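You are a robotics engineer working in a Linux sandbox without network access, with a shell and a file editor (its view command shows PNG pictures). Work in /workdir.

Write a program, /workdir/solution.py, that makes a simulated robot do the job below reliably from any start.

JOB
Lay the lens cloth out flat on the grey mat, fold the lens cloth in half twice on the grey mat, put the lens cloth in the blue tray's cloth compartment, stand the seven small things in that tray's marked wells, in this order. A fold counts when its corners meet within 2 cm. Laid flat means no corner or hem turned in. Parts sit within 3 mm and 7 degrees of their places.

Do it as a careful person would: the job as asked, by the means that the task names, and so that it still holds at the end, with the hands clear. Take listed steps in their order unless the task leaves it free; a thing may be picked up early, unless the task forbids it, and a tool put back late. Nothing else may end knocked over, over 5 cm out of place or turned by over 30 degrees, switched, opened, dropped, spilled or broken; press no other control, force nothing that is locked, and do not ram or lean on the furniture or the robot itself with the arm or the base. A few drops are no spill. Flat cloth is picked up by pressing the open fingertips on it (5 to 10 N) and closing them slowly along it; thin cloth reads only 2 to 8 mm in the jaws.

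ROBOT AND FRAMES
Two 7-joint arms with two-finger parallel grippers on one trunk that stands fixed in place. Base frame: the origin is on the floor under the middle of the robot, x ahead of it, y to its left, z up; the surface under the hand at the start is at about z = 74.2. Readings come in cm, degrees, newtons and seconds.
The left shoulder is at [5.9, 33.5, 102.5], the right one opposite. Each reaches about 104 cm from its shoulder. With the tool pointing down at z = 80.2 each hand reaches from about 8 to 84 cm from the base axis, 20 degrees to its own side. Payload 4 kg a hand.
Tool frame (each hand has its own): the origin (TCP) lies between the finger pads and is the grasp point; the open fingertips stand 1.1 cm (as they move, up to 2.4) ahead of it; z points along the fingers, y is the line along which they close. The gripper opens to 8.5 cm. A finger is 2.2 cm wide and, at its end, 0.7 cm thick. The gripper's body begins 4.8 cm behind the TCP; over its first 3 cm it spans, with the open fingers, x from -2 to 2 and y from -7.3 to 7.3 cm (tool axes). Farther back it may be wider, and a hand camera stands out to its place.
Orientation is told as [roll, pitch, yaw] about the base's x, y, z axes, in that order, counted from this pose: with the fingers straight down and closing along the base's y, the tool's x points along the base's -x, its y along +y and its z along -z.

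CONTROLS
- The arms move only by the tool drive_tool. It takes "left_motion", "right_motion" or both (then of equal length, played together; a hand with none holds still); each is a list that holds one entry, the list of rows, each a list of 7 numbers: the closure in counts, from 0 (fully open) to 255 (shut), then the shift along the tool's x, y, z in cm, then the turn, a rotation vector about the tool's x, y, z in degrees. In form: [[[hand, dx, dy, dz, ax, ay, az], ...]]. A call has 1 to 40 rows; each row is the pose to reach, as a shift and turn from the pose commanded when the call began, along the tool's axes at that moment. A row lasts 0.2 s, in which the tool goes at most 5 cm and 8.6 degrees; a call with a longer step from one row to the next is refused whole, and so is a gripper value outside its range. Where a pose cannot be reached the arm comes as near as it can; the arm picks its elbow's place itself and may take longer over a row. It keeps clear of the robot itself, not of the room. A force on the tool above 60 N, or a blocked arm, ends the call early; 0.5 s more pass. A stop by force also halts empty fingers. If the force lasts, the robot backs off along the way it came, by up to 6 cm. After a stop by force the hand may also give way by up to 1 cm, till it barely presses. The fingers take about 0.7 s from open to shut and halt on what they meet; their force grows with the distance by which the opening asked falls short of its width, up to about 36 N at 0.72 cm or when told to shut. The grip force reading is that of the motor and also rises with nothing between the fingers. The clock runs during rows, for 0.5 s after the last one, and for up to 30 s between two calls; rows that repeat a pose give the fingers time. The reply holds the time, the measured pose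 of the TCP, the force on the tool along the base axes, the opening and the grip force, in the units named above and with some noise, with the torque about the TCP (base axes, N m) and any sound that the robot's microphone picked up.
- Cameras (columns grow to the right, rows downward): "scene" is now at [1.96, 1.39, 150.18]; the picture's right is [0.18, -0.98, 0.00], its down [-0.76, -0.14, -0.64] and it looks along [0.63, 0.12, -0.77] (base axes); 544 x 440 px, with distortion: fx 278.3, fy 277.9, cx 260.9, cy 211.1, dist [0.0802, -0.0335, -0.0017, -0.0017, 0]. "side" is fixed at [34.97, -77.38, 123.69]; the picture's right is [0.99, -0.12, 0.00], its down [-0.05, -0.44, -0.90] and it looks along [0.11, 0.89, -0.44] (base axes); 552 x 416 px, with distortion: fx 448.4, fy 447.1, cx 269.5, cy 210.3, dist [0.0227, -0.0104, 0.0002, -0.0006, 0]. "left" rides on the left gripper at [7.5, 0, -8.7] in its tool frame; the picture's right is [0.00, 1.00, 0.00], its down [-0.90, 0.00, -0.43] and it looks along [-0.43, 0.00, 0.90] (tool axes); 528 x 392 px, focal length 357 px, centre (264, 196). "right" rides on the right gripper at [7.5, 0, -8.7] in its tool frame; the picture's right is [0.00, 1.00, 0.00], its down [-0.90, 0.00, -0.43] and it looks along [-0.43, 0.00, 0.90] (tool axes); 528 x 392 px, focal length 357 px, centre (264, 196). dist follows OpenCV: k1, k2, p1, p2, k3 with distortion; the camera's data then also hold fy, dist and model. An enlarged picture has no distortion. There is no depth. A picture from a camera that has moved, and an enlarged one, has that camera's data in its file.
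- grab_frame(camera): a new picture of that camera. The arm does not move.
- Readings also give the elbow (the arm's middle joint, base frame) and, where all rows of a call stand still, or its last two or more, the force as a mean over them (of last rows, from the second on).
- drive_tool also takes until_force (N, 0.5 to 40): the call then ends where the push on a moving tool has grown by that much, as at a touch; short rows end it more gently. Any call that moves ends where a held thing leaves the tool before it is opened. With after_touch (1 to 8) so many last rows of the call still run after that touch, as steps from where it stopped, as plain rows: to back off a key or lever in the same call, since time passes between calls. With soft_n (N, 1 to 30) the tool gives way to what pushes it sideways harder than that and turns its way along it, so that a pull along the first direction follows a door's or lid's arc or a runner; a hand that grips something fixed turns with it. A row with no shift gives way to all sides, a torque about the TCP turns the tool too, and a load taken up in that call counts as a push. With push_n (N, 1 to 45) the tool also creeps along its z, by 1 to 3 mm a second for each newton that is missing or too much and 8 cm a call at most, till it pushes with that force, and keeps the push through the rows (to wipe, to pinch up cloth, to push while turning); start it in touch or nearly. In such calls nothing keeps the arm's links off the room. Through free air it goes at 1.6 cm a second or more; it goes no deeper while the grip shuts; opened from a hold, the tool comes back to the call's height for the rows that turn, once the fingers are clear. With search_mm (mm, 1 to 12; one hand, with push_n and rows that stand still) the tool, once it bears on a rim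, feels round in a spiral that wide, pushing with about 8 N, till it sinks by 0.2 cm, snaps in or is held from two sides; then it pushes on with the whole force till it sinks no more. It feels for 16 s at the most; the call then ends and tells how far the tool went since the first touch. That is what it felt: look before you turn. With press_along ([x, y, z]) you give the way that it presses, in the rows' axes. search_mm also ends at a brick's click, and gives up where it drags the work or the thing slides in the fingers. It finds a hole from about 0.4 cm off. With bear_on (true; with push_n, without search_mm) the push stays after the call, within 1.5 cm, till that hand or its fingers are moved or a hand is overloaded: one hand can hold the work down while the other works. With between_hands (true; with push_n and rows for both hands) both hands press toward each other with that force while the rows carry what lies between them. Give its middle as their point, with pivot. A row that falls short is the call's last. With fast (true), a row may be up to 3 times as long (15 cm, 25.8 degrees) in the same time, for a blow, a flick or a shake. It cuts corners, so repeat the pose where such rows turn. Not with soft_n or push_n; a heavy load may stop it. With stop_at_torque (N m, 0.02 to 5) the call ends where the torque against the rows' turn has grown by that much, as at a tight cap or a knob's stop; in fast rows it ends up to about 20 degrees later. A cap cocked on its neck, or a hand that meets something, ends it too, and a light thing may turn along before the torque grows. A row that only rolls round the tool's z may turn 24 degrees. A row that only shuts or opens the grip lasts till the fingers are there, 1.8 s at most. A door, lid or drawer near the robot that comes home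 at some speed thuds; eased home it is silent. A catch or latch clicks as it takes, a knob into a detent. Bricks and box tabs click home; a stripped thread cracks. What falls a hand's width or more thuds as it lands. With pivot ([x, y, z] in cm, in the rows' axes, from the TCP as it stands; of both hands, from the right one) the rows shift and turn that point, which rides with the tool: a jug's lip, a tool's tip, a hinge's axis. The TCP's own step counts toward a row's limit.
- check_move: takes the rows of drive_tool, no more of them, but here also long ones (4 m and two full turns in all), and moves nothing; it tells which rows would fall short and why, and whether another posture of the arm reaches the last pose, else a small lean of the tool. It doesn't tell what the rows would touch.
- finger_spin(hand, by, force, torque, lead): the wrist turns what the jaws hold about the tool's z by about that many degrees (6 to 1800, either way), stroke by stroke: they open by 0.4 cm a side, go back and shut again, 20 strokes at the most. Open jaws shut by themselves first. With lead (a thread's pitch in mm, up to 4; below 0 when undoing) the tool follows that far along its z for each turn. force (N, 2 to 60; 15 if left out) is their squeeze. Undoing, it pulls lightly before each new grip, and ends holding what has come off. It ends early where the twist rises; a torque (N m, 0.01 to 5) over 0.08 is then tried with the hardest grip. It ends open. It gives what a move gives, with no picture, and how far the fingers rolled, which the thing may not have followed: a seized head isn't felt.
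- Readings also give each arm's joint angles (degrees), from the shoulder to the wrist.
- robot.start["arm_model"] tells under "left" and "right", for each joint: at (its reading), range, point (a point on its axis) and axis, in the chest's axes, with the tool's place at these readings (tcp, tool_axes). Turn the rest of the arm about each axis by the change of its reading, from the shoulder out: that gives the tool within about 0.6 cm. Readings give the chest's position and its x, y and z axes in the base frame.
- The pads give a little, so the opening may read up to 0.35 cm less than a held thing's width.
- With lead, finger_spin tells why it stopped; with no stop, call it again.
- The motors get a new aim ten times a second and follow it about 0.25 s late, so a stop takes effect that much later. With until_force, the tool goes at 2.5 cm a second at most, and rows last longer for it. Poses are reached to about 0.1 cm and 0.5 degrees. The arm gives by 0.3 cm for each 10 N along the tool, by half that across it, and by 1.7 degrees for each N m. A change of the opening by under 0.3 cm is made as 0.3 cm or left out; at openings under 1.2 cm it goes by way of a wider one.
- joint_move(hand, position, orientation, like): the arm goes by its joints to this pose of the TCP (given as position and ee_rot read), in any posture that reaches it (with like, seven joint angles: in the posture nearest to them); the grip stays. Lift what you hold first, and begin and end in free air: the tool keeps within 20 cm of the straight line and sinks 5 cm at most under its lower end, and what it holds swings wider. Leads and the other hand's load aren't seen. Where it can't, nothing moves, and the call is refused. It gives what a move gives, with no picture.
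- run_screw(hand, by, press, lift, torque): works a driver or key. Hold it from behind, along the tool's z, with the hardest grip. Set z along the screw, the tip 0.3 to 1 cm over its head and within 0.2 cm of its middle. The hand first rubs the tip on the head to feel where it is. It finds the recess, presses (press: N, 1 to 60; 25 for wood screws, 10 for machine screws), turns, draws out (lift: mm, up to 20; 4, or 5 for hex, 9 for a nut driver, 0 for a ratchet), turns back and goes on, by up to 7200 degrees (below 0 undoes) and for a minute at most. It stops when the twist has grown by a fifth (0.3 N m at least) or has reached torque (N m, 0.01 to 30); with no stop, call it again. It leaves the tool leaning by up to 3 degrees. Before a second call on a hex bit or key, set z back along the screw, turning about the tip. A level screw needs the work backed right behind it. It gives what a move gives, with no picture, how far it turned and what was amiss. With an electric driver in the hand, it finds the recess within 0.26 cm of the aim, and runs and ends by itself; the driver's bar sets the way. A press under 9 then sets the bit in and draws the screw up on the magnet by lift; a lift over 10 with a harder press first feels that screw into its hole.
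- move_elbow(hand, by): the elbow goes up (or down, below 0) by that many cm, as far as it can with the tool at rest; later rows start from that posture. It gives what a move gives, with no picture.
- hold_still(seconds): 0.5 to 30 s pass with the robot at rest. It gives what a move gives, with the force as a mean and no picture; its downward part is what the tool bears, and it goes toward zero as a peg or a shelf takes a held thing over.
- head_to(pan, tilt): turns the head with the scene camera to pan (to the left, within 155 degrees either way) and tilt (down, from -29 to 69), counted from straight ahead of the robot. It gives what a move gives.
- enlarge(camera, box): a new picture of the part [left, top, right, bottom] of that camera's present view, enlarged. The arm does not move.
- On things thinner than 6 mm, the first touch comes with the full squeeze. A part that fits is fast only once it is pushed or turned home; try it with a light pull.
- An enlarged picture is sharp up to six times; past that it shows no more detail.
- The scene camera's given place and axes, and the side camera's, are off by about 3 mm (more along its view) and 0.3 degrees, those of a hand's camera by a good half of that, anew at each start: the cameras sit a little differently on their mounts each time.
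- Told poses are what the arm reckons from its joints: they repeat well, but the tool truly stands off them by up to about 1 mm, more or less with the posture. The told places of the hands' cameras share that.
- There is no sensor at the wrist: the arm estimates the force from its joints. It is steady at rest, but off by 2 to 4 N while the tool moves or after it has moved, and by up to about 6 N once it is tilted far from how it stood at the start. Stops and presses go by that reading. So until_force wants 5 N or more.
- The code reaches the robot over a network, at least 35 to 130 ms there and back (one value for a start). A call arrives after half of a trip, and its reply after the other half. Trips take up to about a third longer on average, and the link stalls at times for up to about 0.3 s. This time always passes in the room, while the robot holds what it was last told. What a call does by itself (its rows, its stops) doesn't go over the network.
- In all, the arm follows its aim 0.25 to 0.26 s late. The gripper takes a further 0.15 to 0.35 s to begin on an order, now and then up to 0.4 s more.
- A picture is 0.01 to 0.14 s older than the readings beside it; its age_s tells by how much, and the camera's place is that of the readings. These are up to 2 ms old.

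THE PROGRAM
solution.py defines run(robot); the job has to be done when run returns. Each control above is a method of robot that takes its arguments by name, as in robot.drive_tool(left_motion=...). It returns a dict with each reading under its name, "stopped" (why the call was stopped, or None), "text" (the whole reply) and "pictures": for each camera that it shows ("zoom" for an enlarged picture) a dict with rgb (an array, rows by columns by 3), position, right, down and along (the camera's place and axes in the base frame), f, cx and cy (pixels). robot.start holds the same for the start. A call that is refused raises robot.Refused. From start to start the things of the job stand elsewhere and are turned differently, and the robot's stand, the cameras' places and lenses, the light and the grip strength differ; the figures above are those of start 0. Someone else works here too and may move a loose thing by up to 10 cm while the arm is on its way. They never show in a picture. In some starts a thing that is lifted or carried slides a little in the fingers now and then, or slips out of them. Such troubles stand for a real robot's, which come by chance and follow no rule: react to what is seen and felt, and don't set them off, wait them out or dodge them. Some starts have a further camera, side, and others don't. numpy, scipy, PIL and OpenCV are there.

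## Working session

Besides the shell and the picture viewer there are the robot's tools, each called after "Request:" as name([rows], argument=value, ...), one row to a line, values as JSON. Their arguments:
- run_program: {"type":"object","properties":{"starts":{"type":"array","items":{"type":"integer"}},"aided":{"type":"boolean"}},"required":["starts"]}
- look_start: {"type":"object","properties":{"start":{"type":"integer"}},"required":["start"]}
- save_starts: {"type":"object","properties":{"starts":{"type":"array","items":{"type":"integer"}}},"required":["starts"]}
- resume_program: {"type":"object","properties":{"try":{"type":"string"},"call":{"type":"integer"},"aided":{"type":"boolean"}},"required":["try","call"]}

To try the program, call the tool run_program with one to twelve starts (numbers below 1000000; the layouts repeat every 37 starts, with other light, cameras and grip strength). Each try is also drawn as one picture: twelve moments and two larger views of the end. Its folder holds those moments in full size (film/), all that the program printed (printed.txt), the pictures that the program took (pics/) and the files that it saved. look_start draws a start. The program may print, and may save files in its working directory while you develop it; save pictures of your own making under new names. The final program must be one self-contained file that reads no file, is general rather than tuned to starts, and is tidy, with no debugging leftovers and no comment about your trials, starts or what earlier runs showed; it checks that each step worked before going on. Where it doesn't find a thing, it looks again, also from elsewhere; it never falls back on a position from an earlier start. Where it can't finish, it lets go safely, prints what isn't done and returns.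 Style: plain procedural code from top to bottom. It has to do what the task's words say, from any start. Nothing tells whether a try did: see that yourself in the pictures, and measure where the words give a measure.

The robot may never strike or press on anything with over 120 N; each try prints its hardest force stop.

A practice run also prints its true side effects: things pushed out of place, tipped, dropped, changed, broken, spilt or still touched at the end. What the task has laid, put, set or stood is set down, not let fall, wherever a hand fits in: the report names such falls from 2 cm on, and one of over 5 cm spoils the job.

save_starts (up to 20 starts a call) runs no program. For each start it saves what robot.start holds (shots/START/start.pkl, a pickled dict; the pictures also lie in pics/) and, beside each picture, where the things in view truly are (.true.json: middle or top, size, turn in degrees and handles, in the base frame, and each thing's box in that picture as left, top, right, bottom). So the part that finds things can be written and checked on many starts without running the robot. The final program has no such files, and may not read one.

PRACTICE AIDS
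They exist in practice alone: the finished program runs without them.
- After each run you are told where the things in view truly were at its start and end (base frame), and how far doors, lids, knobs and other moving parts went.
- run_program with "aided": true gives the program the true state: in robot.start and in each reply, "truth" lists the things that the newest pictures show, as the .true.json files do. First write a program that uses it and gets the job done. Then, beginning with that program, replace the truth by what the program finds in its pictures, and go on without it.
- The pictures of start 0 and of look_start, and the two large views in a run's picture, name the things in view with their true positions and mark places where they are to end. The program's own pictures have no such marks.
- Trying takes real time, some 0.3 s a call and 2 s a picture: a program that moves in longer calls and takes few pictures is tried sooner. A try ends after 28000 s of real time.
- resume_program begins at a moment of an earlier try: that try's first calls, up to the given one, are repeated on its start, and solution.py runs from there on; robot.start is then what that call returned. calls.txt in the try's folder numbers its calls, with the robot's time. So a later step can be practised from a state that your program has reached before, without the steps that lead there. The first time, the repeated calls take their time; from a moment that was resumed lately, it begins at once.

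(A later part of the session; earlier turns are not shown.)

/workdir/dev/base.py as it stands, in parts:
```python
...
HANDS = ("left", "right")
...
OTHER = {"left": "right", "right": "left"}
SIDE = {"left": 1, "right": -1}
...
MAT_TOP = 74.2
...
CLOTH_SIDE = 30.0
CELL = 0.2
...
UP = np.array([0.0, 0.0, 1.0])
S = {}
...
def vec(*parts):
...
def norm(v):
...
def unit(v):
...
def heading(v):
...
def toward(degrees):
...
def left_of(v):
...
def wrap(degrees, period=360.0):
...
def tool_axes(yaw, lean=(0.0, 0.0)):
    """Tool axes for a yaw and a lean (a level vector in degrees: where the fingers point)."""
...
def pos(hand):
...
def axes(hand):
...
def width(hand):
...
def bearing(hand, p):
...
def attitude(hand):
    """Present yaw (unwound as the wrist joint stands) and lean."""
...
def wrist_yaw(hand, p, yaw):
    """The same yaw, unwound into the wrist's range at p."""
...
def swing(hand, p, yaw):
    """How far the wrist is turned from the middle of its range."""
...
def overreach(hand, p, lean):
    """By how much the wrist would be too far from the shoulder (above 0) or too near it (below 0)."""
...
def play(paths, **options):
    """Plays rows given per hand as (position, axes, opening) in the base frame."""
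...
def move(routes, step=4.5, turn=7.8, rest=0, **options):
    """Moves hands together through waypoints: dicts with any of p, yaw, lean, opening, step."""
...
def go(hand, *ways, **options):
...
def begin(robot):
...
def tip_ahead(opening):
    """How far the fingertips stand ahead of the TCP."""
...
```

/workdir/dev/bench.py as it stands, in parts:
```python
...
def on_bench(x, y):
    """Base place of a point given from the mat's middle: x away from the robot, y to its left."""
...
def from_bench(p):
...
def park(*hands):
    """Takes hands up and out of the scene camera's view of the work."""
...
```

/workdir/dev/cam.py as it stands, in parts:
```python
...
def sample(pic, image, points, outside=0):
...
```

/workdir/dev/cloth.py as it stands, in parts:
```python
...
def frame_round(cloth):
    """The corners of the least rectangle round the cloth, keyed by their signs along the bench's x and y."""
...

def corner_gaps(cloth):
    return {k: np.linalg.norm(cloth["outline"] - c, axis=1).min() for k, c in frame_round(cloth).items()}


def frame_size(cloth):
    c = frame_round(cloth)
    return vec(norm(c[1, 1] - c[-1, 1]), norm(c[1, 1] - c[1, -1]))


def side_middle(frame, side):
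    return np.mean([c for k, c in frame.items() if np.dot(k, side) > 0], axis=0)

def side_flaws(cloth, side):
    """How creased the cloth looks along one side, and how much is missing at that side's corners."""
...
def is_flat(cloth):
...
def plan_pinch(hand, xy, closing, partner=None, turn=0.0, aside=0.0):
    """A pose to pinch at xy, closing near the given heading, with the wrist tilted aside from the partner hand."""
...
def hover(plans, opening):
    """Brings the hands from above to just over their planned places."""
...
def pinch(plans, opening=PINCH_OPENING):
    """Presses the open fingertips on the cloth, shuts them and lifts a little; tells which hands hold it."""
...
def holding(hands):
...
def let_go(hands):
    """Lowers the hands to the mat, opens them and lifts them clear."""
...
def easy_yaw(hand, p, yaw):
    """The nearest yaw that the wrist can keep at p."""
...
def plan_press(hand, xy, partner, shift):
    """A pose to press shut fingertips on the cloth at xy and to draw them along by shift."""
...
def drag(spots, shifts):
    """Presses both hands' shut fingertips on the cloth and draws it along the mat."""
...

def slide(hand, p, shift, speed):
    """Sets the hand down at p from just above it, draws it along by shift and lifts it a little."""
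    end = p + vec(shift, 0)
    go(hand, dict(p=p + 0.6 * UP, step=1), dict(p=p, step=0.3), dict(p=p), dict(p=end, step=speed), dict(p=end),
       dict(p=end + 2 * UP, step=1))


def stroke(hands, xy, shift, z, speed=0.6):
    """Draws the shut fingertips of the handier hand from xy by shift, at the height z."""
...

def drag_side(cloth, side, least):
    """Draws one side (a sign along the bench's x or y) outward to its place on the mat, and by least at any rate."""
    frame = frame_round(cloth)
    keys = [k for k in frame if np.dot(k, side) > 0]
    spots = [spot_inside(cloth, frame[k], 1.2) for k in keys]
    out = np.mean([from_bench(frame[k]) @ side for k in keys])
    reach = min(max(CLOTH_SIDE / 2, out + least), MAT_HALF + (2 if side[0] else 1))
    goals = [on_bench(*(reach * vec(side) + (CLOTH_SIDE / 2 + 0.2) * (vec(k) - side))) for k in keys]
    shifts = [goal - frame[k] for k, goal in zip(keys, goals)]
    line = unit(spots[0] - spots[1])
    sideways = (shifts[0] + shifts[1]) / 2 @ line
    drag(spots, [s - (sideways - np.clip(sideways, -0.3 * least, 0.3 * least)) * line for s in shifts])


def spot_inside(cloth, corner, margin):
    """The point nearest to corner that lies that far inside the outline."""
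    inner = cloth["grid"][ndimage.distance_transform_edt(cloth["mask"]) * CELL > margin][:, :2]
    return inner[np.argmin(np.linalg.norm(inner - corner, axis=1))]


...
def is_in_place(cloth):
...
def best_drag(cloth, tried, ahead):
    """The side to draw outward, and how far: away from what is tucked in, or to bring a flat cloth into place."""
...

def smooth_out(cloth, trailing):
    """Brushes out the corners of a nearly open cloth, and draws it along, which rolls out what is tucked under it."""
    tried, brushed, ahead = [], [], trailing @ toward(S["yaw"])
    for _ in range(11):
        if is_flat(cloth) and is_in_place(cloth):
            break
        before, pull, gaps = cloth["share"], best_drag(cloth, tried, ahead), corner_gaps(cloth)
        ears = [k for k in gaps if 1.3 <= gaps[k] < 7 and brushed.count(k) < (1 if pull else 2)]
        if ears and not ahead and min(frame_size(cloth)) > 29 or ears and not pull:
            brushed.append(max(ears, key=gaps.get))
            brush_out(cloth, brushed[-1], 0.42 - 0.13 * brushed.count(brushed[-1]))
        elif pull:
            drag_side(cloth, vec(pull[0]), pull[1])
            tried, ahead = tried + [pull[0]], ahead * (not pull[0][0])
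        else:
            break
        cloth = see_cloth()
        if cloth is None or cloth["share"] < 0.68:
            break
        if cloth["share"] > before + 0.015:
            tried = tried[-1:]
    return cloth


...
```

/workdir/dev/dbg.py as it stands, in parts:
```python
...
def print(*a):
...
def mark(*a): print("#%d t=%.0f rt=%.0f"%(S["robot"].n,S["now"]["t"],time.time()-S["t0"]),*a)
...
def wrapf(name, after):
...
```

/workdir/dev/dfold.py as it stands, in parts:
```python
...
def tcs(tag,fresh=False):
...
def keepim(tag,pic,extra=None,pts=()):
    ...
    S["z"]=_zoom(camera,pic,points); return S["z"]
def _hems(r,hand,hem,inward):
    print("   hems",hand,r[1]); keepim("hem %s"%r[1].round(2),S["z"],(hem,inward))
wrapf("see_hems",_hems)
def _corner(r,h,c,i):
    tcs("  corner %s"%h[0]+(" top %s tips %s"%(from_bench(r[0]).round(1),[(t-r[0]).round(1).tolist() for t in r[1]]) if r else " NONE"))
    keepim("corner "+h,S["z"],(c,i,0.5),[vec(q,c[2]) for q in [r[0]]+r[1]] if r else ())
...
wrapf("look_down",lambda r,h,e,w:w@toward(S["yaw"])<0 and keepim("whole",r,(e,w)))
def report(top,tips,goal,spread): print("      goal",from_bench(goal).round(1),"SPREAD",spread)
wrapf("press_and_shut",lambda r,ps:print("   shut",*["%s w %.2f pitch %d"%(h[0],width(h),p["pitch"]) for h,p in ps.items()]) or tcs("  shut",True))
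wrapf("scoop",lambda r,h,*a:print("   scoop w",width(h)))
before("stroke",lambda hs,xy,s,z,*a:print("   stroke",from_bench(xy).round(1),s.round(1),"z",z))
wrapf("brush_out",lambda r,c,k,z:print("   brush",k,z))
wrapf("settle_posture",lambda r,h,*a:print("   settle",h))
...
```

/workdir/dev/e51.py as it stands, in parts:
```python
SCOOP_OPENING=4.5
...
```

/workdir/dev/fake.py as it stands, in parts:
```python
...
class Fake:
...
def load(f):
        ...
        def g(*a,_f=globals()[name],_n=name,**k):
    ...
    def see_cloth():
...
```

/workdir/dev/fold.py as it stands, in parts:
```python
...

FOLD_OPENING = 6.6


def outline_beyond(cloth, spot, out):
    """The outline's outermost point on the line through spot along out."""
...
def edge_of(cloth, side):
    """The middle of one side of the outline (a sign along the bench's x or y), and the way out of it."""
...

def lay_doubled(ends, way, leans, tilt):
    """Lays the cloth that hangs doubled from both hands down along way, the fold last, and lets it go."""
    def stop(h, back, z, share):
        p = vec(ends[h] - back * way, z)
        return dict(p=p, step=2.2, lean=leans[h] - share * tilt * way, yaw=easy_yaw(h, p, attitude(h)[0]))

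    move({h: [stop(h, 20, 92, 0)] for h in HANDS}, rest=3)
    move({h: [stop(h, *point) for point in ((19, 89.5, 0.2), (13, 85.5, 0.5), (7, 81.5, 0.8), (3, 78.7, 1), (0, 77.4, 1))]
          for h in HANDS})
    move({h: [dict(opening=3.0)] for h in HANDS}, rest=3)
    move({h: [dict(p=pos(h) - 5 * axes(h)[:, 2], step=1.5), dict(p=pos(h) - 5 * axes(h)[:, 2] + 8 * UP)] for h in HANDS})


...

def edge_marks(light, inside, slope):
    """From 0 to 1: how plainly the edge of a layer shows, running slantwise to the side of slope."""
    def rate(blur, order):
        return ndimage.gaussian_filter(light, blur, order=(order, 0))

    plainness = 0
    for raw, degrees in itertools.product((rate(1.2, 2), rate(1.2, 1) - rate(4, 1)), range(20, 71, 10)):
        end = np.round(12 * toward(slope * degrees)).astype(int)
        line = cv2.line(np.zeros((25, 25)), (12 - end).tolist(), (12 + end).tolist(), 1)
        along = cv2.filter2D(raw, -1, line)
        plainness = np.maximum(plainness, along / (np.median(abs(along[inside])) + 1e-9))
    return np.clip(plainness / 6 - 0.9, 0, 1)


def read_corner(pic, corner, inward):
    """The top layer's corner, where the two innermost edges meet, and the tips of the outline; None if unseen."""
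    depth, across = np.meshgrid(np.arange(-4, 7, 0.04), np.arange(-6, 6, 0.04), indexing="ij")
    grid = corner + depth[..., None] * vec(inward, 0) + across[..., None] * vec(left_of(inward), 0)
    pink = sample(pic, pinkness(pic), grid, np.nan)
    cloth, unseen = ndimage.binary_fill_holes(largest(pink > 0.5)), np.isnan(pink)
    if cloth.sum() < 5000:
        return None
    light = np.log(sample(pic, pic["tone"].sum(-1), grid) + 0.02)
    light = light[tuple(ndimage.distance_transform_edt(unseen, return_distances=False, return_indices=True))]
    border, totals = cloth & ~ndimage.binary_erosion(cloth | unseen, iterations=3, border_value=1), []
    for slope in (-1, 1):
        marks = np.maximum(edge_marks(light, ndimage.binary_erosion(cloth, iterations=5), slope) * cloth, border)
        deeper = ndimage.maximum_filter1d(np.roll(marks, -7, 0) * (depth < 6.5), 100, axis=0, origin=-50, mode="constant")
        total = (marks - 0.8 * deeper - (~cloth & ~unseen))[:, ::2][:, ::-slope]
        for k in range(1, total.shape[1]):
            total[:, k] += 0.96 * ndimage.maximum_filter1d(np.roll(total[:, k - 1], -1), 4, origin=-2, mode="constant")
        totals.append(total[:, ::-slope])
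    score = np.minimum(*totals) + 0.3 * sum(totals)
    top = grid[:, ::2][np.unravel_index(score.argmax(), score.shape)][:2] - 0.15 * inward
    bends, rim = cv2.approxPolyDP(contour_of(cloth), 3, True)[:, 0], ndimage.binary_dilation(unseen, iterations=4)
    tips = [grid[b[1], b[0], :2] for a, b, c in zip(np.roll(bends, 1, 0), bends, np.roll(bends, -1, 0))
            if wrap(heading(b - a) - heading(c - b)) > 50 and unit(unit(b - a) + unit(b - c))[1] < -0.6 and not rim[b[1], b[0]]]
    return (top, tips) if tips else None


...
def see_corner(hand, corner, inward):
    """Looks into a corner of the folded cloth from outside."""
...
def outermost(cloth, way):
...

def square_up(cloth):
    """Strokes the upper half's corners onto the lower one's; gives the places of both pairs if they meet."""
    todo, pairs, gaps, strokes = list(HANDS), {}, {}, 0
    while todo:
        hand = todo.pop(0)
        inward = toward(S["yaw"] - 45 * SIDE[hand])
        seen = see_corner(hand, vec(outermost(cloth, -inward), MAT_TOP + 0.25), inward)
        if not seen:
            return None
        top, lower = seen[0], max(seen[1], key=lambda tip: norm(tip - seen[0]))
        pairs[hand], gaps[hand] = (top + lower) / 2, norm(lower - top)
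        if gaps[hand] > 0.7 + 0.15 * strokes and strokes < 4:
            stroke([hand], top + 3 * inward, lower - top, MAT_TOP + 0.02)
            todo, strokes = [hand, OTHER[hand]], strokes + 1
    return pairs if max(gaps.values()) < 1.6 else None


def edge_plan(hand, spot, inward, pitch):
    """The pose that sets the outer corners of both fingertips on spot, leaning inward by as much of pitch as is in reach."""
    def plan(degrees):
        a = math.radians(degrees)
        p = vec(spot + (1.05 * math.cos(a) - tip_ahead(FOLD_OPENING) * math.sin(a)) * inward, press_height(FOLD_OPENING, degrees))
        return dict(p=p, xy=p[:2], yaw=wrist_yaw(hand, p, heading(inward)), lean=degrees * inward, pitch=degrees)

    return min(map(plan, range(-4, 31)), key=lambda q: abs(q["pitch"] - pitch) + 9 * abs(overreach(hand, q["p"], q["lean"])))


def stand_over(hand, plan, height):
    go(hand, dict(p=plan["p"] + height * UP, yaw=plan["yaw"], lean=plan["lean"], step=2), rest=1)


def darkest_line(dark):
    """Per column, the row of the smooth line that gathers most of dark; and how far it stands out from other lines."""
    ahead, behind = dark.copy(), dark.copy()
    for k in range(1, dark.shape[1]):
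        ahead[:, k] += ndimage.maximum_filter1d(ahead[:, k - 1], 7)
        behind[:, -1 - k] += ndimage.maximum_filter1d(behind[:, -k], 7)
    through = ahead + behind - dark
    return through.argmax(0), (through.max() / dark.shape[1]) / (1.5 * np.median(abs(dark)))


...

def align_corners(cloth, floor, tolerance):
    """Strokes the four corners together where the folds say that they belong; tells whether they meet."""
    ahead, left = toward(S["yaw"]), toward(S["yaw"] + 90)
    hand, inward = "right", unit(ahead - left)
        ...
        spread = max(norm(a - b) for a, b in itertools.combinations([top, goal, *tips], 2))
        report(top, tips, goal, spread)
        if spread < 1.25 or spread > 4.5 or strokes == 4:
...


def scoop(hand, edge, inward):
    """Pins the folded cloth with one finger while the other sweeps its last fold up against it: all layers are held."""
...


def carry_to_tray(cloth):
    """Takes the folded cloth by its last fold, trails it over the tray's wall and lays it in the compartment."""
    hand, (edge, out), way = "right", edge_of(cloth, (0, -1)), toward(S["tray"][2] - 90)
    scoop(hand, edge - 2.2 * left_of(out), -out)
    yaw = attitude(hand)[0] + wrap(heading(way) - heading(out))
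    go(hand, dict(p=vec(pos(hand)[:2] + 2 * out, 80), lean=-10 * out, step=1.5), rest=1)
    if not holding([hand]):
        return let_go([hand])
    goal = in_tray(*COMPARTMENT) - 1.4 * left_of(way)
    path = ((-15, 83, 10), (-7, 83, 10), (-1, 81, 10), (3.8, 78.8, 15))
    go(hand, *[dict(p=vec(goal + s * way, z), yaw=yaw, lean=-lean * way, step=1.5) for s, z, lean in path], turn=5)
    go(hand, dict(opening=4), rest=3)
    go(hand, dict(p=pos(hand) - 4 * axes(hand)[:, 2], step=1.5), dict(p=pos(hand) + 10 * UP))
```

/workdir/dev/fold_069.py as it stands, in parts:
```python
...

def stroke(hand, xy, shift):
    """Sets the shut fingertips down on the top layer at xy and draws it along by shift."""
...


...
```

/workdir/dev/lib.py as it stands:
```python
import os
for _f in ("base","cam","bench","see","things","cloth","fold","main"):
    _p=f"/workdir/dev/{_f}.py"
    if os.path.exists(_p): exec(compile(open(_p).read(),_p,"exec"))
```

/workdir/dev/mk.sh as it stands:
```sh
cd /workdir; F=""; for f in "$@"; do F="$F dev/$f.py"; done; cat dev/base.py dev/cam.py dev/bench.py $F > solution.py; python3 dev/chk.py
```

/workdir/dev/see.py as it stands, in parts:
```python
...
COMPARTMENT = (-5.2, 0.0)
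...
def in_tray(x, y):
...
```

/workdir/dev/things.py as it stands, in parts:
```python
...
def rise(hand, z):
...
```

```bash
cd /workdir; python3 - <<'EOF'
import re
s=open('dev/fold.py').read()
def cut(s,a,b,new):
    i=s.index(a); j=s.index(b,i) if b else len(s)
    return s[:i]+new+s[j:]
s=s.replace("FOLD_OPENING = 6.6\n","FOLD_OPENING = 6.6\nSCOOP_OPENING = 4.5\nLAYER = 0.075\n")
s=cut(s,"def lay_doubled(","def edge_marks(",'''def draw_off(hands):
    """Opens the hands a little and draws them out of the cloth along their fingers."""
    move({h: [dict(opening=3.0)] for h in hands}, rest=3)
    move({h: [dict(p=pos(h) - 5 * axes(h)[:, 2], step=1.5), dict(p=pos(h) - 5 * axes(h)[:, 2] + 8 * UP)] for h in hands})


def fold_once(cloth):
    """Lifts the cloth by the middles of its side hems and lays it down doubled, with its hems toward the robot."""
    edges = {h: edge_of(cloth, (0, SIDE[h])) for h in HANDS}
    spots = {h: edge - 1.5 * out for h, (edge, out) in edges.items()}
    across, way = unit(spots["left"] - spots["right"]), toward(S["yaw"])
    plans = {h: plan_pinch(h, spots[h], heading(across) + 90, spots[OTHER[h]]) for h in HANDS}
    if len(pinch(plans, FOLD_OPENING)) < 2:
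        return let_go(HANDS)
    move({h: [dict(p=vec(spots[h], 92), lean=(0, 0), step=2)] for h in HANDS})
    move({h: [dict(p=pos(h) + vec(2.5 * SIDE[h] * across, 0), step=0.4)] for h in HANDS}, until_force=5)
    half = norm(pos("left") - pos("right")) / 2 - 0.2
    x, y = np.clip(51 - S["mat"][0], -2.0, 12), np.clip(-S["mat"][1] / 4, -1.0, 2.5)

    def stop(h, back, z, tilt):
        p = vec(on_bench(x - back, y + SIDE[h] * half), z)
        return dict(p=p, step=2.2, lean=-tilt * way, yaw=easy_yaw(h, p, attitude(h)[0]))

    move({h: [stop(h, 20, 92, 0)] for h in HANDS}, rest=3)
    move({h: [stop(h, *point) for point in ((19, 89.5, 5), (13, 85.5, 12), (7, 81.5, 20), (3, 78.7, 25), (0, 77.4, 25))]
          for h in HANDS})
    draw_off(HANDS)


''')
s=s.replace('''    return (top, tips) if tips else None
''','''    return top, tips or [grid[cloth][depth[cloth].argmin(), :2]]
''')
s=cut(s,"def square_up(","def align_corners(",'''def square_up(cloth):
    """Strokes the upper half's corners onto the lower one's; gives the places of both pairs if they meet."""
    todo, pairs, gaps, stroked = list(HANDS), {}, {}, {h: [9.0] for h in HANDS}
    while todo:
        hand = todo.pop(0)
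        inward = toward(S["yaw"] - 45 * SIDE[hand])
        seen = see_corner(hand, vec(outermost(cloth, -inward), MAT_TOP + 0.25), inward)
        if not seen:
            return None
        top, lower = seen[0], max(seen[1], key=lambda tip: norm(tip - seen[0]))
        pairs[hand], gaps[hand] = (top + lower) / 2, norm(lower - top)
        if 0.5 + 0.25 * len(stroked[hand]) < gaps[hand] < stroked[hand][-1] - 0.2:
            stroke(hand, top + 3 * inward, min(gaps[hand], 2.5) * unit(lower - top), MAT_TOP + 0.02)
            stroked[hand].append(gaps[hand] if len(stroked[hand]) < 3 else 0)
            todo = [hand, OTHER[hand]]
    return pairs if max(gaps.values()) < 1.5 else None


def scoop(hand, edge, inward, layers, sweep):
    """Pins the cloth with one finger while the other sweeps its edge up against it, so that all layers are held."""
    def tilt(gap):
        return (math.degrees(LAYER * layers / (max(gap, 1.5) + 0.7)) + 0.5) * inward

    xy = edge + (SCOOP_OPENING / 2 - 0.5) * inward
    yaw = min((wrist_yaw(hand, xy, heading(inward) + quarter) for quarter in (90, -90)),
              key=lambda yaw: max(abs(swing(hand, xy + shift, yaw)) for shift in sweep))
    hover({hand: dict(xy=xy, yaw=yaw, lean=tilt(SCOOP_OPENING))}, SCOOP_OPENING)
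    go(hand, dict(p=vec(xy, MAT_TOP + LAYER * layers + 0.15 + tip_ahead(SCOOP_OPENING)), step=1))
    gaps = vec([SCOOP_OPENING] * 4, np.linspace(SCOOP_OPENING, 1.5, 9), 1.5, 0.5, 0.5)
    play({hand: [(pos(hand) + vec((SCOOP_OPENING - g) / 2 * inward - 2.4 * np.radians(tilt(g) - tilt(SCOOP_OPENING)), 0),
                  tool_axes(yaw, tilt(g)), g * (g > 1)) for g in gaps]}, push_n=8)
    return pos(hand)[:2] + 2.4 * axes(hand)[:2, 2]


def held_at(tips, height, lean, step=2.0):
    """The waypoint that brings the shut fingertips to that height over the mat at tips."""
    return dict(p=vec(tips, MAT_TOP + height) - 2.4 * tool_axes(0, lean)[:, 2], lean=lean, step=step)


def fold_again(cloth, pairs):
    """Lifts the doubled cloth by its hems and its fold, left of the middle, and lays it down in four toward the tray."""
    ahead = left_of(unit(pairs["right"] - pairs["left"]))
    left = left_of(ahead)
    line = np.mean([outline_beyond(cloth, pairs[h] + 4 * ahead, SIDE[h] * left) for h in HANDS], axis=0) + 2.7 * left
    hem, crease = outline_beyond(cloth, line, -ahead), outline_beyond(cloth, line, ahead)
    end = (-4 - (line - S["mat"]) @ left) * left
    sweep = (end + 18 * left, end)
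    far = min(HANDS, key=lambda h: round(max(overreach(h, vec(crease - 3 * ahead + shift, z), -22 * ahead)
                                             for shift, z in zip(sweep, (93.5, 77.5)))))
    near = OTHER[far]
    leans, tips = {near: 25 * ahead, far: -22 * ahead}, {near: scoop(near, hem, ahead, 2, sweep)}
    go(near, held_at(tips[near], 1.2, 33 * ahead), rest=1)
    tips[far] = scoop(far, crease, -ahead, 2, sweep)

    def carry(*stops, **options):
        move({h: [held_at(tips[h] + shift, height, leans[h] + roll * left) for shift, height, roll in stops] for h in HANDS},
             **options)

    carry((0, 5, 0), (0, 17, 0), (sweep[0], 17, 0), rest=3)
    report("hung")
    if len(holding(HANDS)) < 2:
        return let_go(HANDS)
    end = end + 0.5 * ahead
    carry((sweep[0] - 1.8 * left, 13.5, 0), (end + 7.5 * left, 7.7, 8), (end + 3 * left, 3.4, 10), (end, 1.3, 10))
    draw_off(HANDS)


''')
s=s.replace("stroke([hand], ","stroke(hand, ").replace("report(top, tips, goal, spread)",'report("goal", goal, spread)')
s=cut(s,"def scoop(hand, edge, inward):",None,'''def carry_to_tray(cloth):
    """Takes the folded cloth by its last fold, trails it over the tray's wall and lays it in the compartment."""
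    hand, (edge, out), way = "right", edge_of(cloth, (0, -1)), toward(S["tray"][2] - 90)
    goal = in_tray(*COMPARTMENT) - left_of(way)
    tips = scoop(hand, outline_beyond(cloth, edge - 1.5 * left_of(out), out), -out, 4, (0, goal - cloth["middle"]))
    yaw = attitude(hand)[0] + wrap(heading(way) - heading(out))
    go(hand, held_at(tips + 2 * out, 3.5, -10 * out), rest=1)
    if not holding([hand]):
        return let_go([hand])
    path = ((-15, 6.5, 10), (-7, 6.5, 10), (-1, 4, 10), (3, 1.5, 7), (4.2, 0.55, 5))
    go(hand, *[dict(held_at(goal + s * way, height, -lean * way, 1.5), yaw=yaw) for s, height, lean in path], turn=5)
    play({hand: [(pos(hand) + vec(g / 2 * way, 0), axes(hand), g) for g in (1.5, 2.5, 3.5, 4.5, 4.5, 4.5, 4.5)]})
    go(hand, dict(p=pos(hand) + 4 * UP, step=1.5), dict(p=pos(hand) + 12 * UP))
''')
open('dev/fold.py','w').write(s)

s=open('dev/cloth.py').read()
s=cut(s,"def corner_gaps(","def frame_size(",'''def corner_gaps(cloth):
    """How far the outline stays from each corner of its frame; a corner that is sharp is granted a little."""
    frame, gaps = frame_round(cloth), {}
    for (x, y), corner in frame.items():
        apart = np.linalg.norm(cloth["outline"] - corner, axis=1)
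        near = cloth["outline"][apart < apart.min() + 6] @ np.c_[unit(corner - frame[-x, y]), unit(corner - frame[x, -y])]
        gaps[x, y] = max(apart.min() - 0.35 * (near.max(0).sum() - near.sum(1).max() < 1.35), 0)
    return gaps


''')
s=cut(s,"def slide(","def drag_side(",'''def stroke(hand, xy, shift, z):
    """Draws the shut fingertips from xy by shift, at the height z."""
    plan = plan_press(hand, xy, xy + toward(bearing(hand, xy) - 90 * SIDE[hand]), shift)
    p = vec(plan["xy"], z + np.abs(tool_axes(plan["yaw"], plan["lean"])[2]) @ (1.0, 0.65, tip_ahead(0)))
    end = p + vec(shift, 0)
    rise(hand, 88)
    go(hand, dict(p=vec(p[:2], 88), yaw=plan["yaw"], lean=plan["lean"], opening=0), dict(p=p + 2 * UP, step=3), rest=1)
    go(hand, dict(p=p + 0.6 * UP, step=1), dict(p=p, step=0.3), dict(p=p), dict(p=end, step=0.6), dict(p=end),
       dict(p=end + 2 * UP, step=1), dict(p=vec(end[:2], 88)))


def ears_of(cloth):
    """The corners that are turned in: where each belongs, the way there from the outline, and how creased it looks."""
    frame, gaps, ears = frame_round(cloth), corner_gaps(cloth), {}
    short = np.maximum(CLOTH_SIDE - 0.5 - frame_size(cloth), 0)
    worst = [max((1, -1), key=lambda sign: side_flaws(cloth, sign * axis)) for axis in np.eye(2)]
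    for (x, y), corner in frame.items():
        more = short * (vec(x, y) == worst) @ np.array([unit(corner - frame[-x, y]), unit(corner - frame[x, -y])])
        gap = corner + more - cloth["outline"][np.argmin(np.linalg.norm(cloth["outline"] - corner, axis=1))]
        creased = cloth["relief"][np.linalg.norm(cloth["points"] - corner, axis=1) < gaps[x, y] + norm(gap) + 2].mean()
        if (gaps[x, y] >= 1.3 or norm(more) > 1.5) and norm(gap) < 8:
            ears[x, y] = dict(corner=corner + more, gap=gap, creased=creased)
    return ears


def brush_out(cloth, corner, gap):
    """Holds the cloth down with one hand while the other brushes out what lies folded on top at a corner."""
    way = unit(unit(gap) + 0.5 * unit(corner - cloth["middle"]))
    start = spot_inside(cloth, corner - 2 * gap - 2 * way, 1.5)
    end = on_bench(*np.clip(from_bench(corner - 0.5 * unit(corner - cloth["middle"])), (-20, -18.5), (22, 17.5)))
    drag([start, spot_inside(cloth, start - 22 * way, 2)], [end - start, vec(0, 0)])


''')
s=s.replace("MAT_HALF + (2 if side[0] else 1))","MAT_HALF + (2 if side[0] else 0.5))")
s=s.replace('''    """The point nearest to corner that lies that far inside the outline."""
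    inner = cloth["grid"][ndimage.distance_transform_edt(cloth["mask"]) * CELL > margin][:, :2]
    return inner[np.argmin(np.linalg.norm(inner - corner, axis=1))]''','''    """The point nearest to corner that lies that far inside the outline, and not at the table's edge."""
    inner = cloth["grid"][ndimage.distance_transform_edt(cloth["mask"]) * CELL > margin][:, :2]
    return inner[np.argmin(np.linalg.norm(inner - corner, axis=1) + 99 * (from_bench(inner)[:, 0] < -20.5))]''')
s=cut(s,"def smooth_out(","        elif pull:",'''def smooth_out(cloth, trailing):
    """Brushes out the corners of a nearly open cloth, and draws it along, which rolls out what is tucked under it."""
    tried, brushed, ahead = [], {}, trailing @ toward(S["yaw"])
    for _ in range(13):
        if is_flat(cloth) and is_in_place(cloth):
            break
        before, pull = cloth["share"], best_drag(cloth, tried, ahead)
        ears = {k: ear for k, ear in ears_of(cloth).items() if norm(ear["gap"]) < brushed.get(k, 9) - 0.5
                and (not pull or not ahead and ear["creased"] > 1.7 and min(frame_size(cloth)) > 28.5)}
        if ears:
            worst = max(ears, key=lambda k: ears[k]["creased"])
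            brushed[worst] = norm(ears[worst]["gap"])
            brush_out(cloth, ears[worst]["corner"], ears[worst]["gap"])
''')
open('dev/cloth.py','w').write(s)

s=open('dev/dfold.py').read()
s=cut(s,"def _hems(","def _corner(","")
s=cut(s,"def report(","before(\"stroke\"",'''def report(tag,*a):
    if tag=="goal": print("      goal",from_bench(a[0]).round(1),"SPREAD",a[1])
    else: tcs("  %s w %s y %.1f"%(tag,[width(h) for h in HANDS],from_bench(pos("right"))[1]),True)
wrapf("scoop",lambda r,h,*a:print("   scoop",h,"w",width(h)))
''')
s=s.replace('''wrapf("brush_out",lambda r,c,k,z:print("   brush",k,z))''','''before("brush_out",lambda c,k,g:print("   brush",from_bench(k).round(1),g.round(1)))''')
s=re.sub(r'before\("lay_doubled".*\n','',s)
open('dev/dfold.py','w').write(s)
EOF
cat > dev/b3.py <<'EOF'
import random
CAP=2300
def carry_on_mat(cloth,side,off):
    hand="right"; edge,out=edge_of(cloth,side); edge=outline_beyond(cloth,edge+off[0]*toward(S["yaw"])+off[1]*toward(S["yaw"]+90),out)
    tips=scoop(hand,edge,-out,4,(0,)); end=tips+on_bench(np.clip(45-S["mat"][0],-8,5),0)-cloth["middle"]
    go(hand,held_at(tips,4,-10*out),held_at(end-9*out,12,-10*out),rest=2)
    go(hand,*[held_at(end-s*out,h,-l*out,1.5) for s,h,l in ((8.5,7.5,10),(4,3.5,10),(1.2,1.3,7),(0,0.35,5))])
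    play({hand:[(pos(hand)+vec(g/2*out,0),axes(hand),g) for g in (1.5,2.5,3.5,4.5,4.5,4.5,4.5)]})
    go(hand,dict(p=pos(hand)+4*UP,step=1.5),dict(p=pos(hand)+12*UP))
VAR={"fold":((0,-1),(-1,0)),"hem":((-1,0),(0,2)),"open":((0,1),(-2,0)),"crease":((1,0),(0,1))}
_carry=carry_to_tray
def carry_to_tray(cloth):
    for v in random.Random(int(abs(cloth["middle"][0])*1e6)).sample(list(VAR),2):
        tcs("BEFORE "+v); carry_on_mat(cloth,*VAR[v]); cloth=see_cloth(); tcs("AFTER "+v); keepim("after "+v,cloth["pic"])
    tcs("BEFORE tray"); _carry(cloth)
_align=align_corners
def align_corners(c,f,t): _align(c,f,t); return f==MAT_TOP
_run=run
def run(robot):
    try: _run(robot)
    except Late: mark("late"); park()
    except Exception:
        import traceback; print(traceback.format_exc())
EOF
grep -n "slide(\|stroke(" dev/{cloth,fold,things,main,see}.py; cat dev/dthings.py | head -30; cat dev/fake.py | head -60; sh dev/mk.sh see things cloth fold main dbg dcloth dfold b3
```

```text
dev/cloth.py:225:def stroke(hand, xy, shift, z):
dev/fold.py:132:            stroke(hand, top + 3 * inward, min(gaps[hand], 2.5) * unit(lower - top), MAT_TOP + 0.02)
dev/fold.py:211:            stroke(hand, top + 2.5 * inward, goal - top + 0.2 * unit(goal - top), floor + 0.16)
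dev/fold.py:213:            stroke(hand, stray + 0.6 * inward, goal - stray + 0.4 * unit(goal - stray), floor - 0.03)
def tof(kind,xy):
    ts=truth(kind)
    return min(ts,key=lambda t:norm(vec(t["centre"][:2])-xy)) if ts else None
def tell(th):
    if th is None: return "None"
    t=tof(th["kind"],th["xy"]); s="%s %s %s sc %.2f fit %.2f"%(th["kind"][:9],"up" if th["stands"] else "LYING",from_bench(th["xy"]).round(1),th["score"],th.get("fit",0))
    if t: s+=" err %s tilt %s"%((th["xy"]-t["centre"][:2]).round(2),t["tilt"])+(" dyaw %.1f"%wrap(heading(th["R"][:,0])-t["yaw"],180) if th["kind"]==BOX else "")
    if t and "joint" in th: s+=" joint %s"%(th["joint"]-t["centre"][:2]).round(2)
    return s
_shaded=shaded
def shaded(pic):
    p=_shaded(pic); S["views"]=S.get("views",[])[-3:]+[p]; return p
def keep(tag,n,extra=None):
    S["nk"]=S.get("nk",0)+1; vs=S["views"][-n:]
    dump("%s%02d"%(tag,S["nk"]),([{k:v for k,v in p.items() if k not in("tone","shade")} for p in vs],[np.median((p["rgb"]/np.maximum(p["tone"],1e-6))[::9,::9].reshape(-1,3),0) for p in vs],S["mat"],S["yaw"],S.get("tray"),list(S["truth"].values()) if "truth" in S else [],extra))
    return "%s%02d"%(tag,S["nk"])
_lc=look_closely
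def look_closely(hand,rough):
    r=_lc(hand,rough); mark("look",hand,tell(r),keep("K",3,(rough,r))); late(); return r
wrapf("survey",lambda r,k,*a:mark("survey",len(S["loose"]),"of",len(k),[tell(t) for t in r[:2]],keep("V",2,k)))
wrapf("take",lambda r,h,t,p:print("   take",r,"w",width(h),"swing",round(swing(h,p["p"],p["yaw"])),"pitch",p["pitch"],"cost",round(p["cost"])))
def _ft(r,views,half):
    t=truth("lens care tray"); print("   tray",r,(S["tray"]-vec(t[0]["centre"][:2],t[0]["yaw"]+90)) if t else S["tray"],best_place(BLOCK,views,in_tray(*BLOCK_MIDDLE),[turned(S["tray"][2])],0.25,0.25)["score"].round(2),keep("T",len(views)))
wrapf("fit_tray",_ft)
wrapf("lower",lambda r,h,p,l,f:print("   lower dz",pos(h)[2]-p[2],"F",S["now"][h+"_ft_force"],"w",width(h)))
wrapf("put_in_well",lambda r,h,t,*a:mark("PUT",t["kind"],r))
wrapf("set_down",lambda r,h,*a:mark("set",h,r is not None))
wrapf("stand_up",lambda r,h,*a:mark("stand_up",h,r is not None))
exec(open('/workdir/dev/lib.py').read())
import pickle,glob
class Fake:
    Refused=RuntimeError
    def __init__(s):
        s.start=pickle.load(open(glob.glob('/workdir/shots/*/start.pkl')[0],'rb')); s.n=dict(s.start); s.rows=0
    def drive_tool(s,left_motion=None,right_motion=None,**k):
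        n=dict(s.n)
        for h,m in (('left',left_motion),('right',right_motion)):
            if m:
                r=np.array(m[0][-1]); R=axes(h); p=pos(h)+R@r[1:4]; R=R@Rot.from_rotvec(r[4:],degrees=True).as_matrix(); rows=len(m[0])
                y0=attitude(h)[0]; n[h+'_position']=p.tolist(); e=Rot.from_matrix(R@tool_axes(0).T).as_euler('xyz',degrees=True); n[h+'_ee_rot']=e.tolist()
                y=y0+sum(wrap(b-a) for a,b in zip(*(lambda v:([0]+v,v))([-q[6] for q in m[0]]))); j=list(n[h+'_joint angles']); j[6]=(y-bearing(h,p)+180)*(1 if h=='right' else -1); n[h+'_joint angles']=j
                n[h+'_grip_width']=max(8.53*(1-r[0]/255),0.2); n[h+'_elbow']=SHOULDER[h].tolist()
        s.rows+=rows; s.n=n; return n
    def joint_move(s,hand,position,orientation,like):
        s.n={**s.n,hand+'_position':position,hand+'_ee_rot':orientation,hand+'_joint angles':like}; return s.n
def load(f):
    pic,white,mat,yaw,t=pickle.load(open(f,'rb')); pic['tone']=(pic['rgb']/white).astype(np.float32); S.update(mat=mat,yaw=yaw)
    g=level_grid(mat,50,74.4,0.5); m=largest(sample(pic,pinkness(pic),g)>0.5); low,high=g[m].min(0)-3,g[m].max(0)+3
    return cloth_in(pic,level_grid((low+high)/2,max(high-low)/2+1,74.4,CELL))
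def trace(*names):
    for name in names:
        def g(*a,_f=globals()[name],_n=name,**k):
            print('  ',_n,*[np.round(x,1) if isinstance(x,(np.ndarray,float)) else x for x in a if not isinstance(x,dict)]); return _f(*a,**k)
        globals()[name]=g
if __name__=='__main__':
    import sys
    begin(Fake()); S['hands']=list(HANDS); fl=sorted(glob.glob('/workdir/runs/%s/c*.pkl'%sys.argv[1]))[:int(sys.argv[2])]; fs=iter(fl); load(fl[0])
    def see_cloth():
        f=next(fs,None)
        if not f: return None
        c=load(f); S['tray']=vec(on_bench(-1.5,-32),0); park(); print(f[-7:],round(c['share'],2)); return c
    trace('brush_out','drag_side','lay_with_one','lay_with_two','slide'); lay_flat()
lines 1821
```

```bash
cd /workdir; sed -i "s/,'slide')/,'stroke')/" dev/fake.py; for s in 388 395 387; do timeout 250 python3 dev/fake.py 071_start$s 28 | tr '\n' ' ' | sed 's/c[0-9][0-9].pkl/\n&/g' | cut -c1-110 | awk 'NR>1' | paste - - | column -t -s$'\t' | cut -c1-200; done
cat > /tmp/t.py <<'EOF'
exec(open('/workdir/dev/fake.py').read().split("if __name__")[0])
report=lambda *a:None
begin(Fake()); S['hands']=list(HANDS)
c=load('/workdir/runs/074_start40/c01.pkl'); S['tray']=vec(on_bench(-1.5,-32),0); park()
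fold_again(c,dict(right=on_bench(-13.3,-14),left=on_bench(-13.3,15.5))); print(S['robot'].rows,[from_bench(pos(h)) for h in HANDS])
c=load('/workdir/runs/074_start40/c02.pkl'); park(); carry_to_tray(c); print(S['robot'].rows,from_bench(pos('right')))
stroke('right',on_bench(0,0),vec(1,0),74.3)
exec(open('/workdir/dev/b3.py').read().split("_carry=")[0])
for v in VAR.values(): carry_on_mat(c,*v); print(from_bench(pos('right')),attitude('right'))
c=load('/workdir/runs/071_start388/c29.pkl'); park(); fold_once(c); print([from_bench(pos(h)) for h in HANDS])
EOF
python3 /tmp/t.py
```

```text
173 [array([ 0.11068393, -4.94367508]), array([-12.17132414,  -5.24452678])]
272 [ -7.7        -38.65917378]
[-7.63761531 -5.84526269] (-181.36394304195824, array([0.11901524, 4.99858334]))
[-12.24747137   2.46507376] (-91.36392458685089, array([ 4.99858337, -0.11901363]))
[-8.08597363  6.02371114] (-181.36394304195824, array([-0.11901524, -4.99858334]))
[-0.14285979  0.21020196] (-91.36392458685089, array([-4.99858337,  0.11901363]))
[array([11.53743217, 18.0015151 ]), array([ 11.53743217, -13.0015151 ])]
bash: column: command not found
bash: column: command not found
bash: column: command not found
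```

```bash
cd /workdir; for s in 388 395; do timeout 250 python3 dev/fake.py 071_start$s 30 2>&1 | tr '\n' ' ' | sed 's/c[0-9][0-9].pkl/\n&/g' | cut -c1-80 | paste - - ; done
```

```text
	c01.pkl 0.27    lay_with_one left 
c02.pkl 0.54    lay_with_two -13.3 -1 17 	c03.pkl 0.68    drag_side [ 0. -1.] 15.5 
c04.pkl 0.74    drag_side [0. 1.] 14.8 	c05.pkl 0.78    drag_side [ 0. -1.] 14.5 
c06.pkl 0.79    brush_out [56.4  0.5] [0.  5.7] 	c07.pkl 0.66    lay_with_two -91.1 -1 17 
c08.pkl 0.62    lay_with_two 2.9 1 17 	c09.pkl 0.72    drag_side [ 0. -1.] 12.7 
c10.pkl 0.8    drag_side [0. 1.] 12.4 	c11.pkl 0.78    drag_side [-1.  0.] 3 
c12.pkl 0.79    drag_side [1. 0.] 3 	c13.pkl 0.79    brush_out [27.9  0.1] [-2.9  4. ] 
c14.pkl 0.75    brush_out [51.8  7.8] [-0.8  6. ] 	c15.pkl 0.8    drag_side [0. 1.] 10.6 
c16.pkl 0.82    drag_side [ 0. -1.] 8.9 	c17.pkl 0.82    drag_side [1. 0.] 3 
c18.pkl 0.82    brush_out [60.4 -0.5] [0.5 3.5] 	c19.pkl 0.76    drag_side [-1.  0.] 3.4 
c20.pkl 0.77    brush_out [ 56.6 -32.5] [ 0.2 -1.7] 	c21.pkl 0.63    lay_with_two 2.8 -1 17 
c22.pkl 0.78    drag_side [1. 0.] 7.4 	c23.pkl 0.84    brush_out [ 29.1 -25.4] [-3.3 -3.4] 
c24.pkl 0.85    brush_out [ 27.5 -22.4] [-3.5 -0.5] 	c25.pkl 0.85    drag_side [0. 1.] 4.5 
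c26.pkl 0.87    drag_side [1. 0.] 6.0 	c27.pkl 0.94    lay_with_two 0.3 1 17 
c28.pkl 0.88    drag_side [-1.  0.] 5.9 	c29.pkl 0.96 
	c01.pkl 0.2    lay_with_one left 
c02.pkl 0.35    lay_with_two 35.5 -1 17 	c03.pkl 0.75    drag_side [0. 1.] 8.4 
c04.pkl 0.77    drag_side [1. 0.] 6.1 	c05.pkl 0.84    drag_side [ 0. -1.] 6.0 
c06.pkl 0.87    drag_side [0. 1.] 6.0 	c07.pkl 0.93    lay_with_two 4.4 1 17 
c08.pkl 0.94    lay_with_two 6.6 -1 17 	c09.pkl 0.92    lay_with_two 2.9 1 17 
c10.pkl 0.98 	
```

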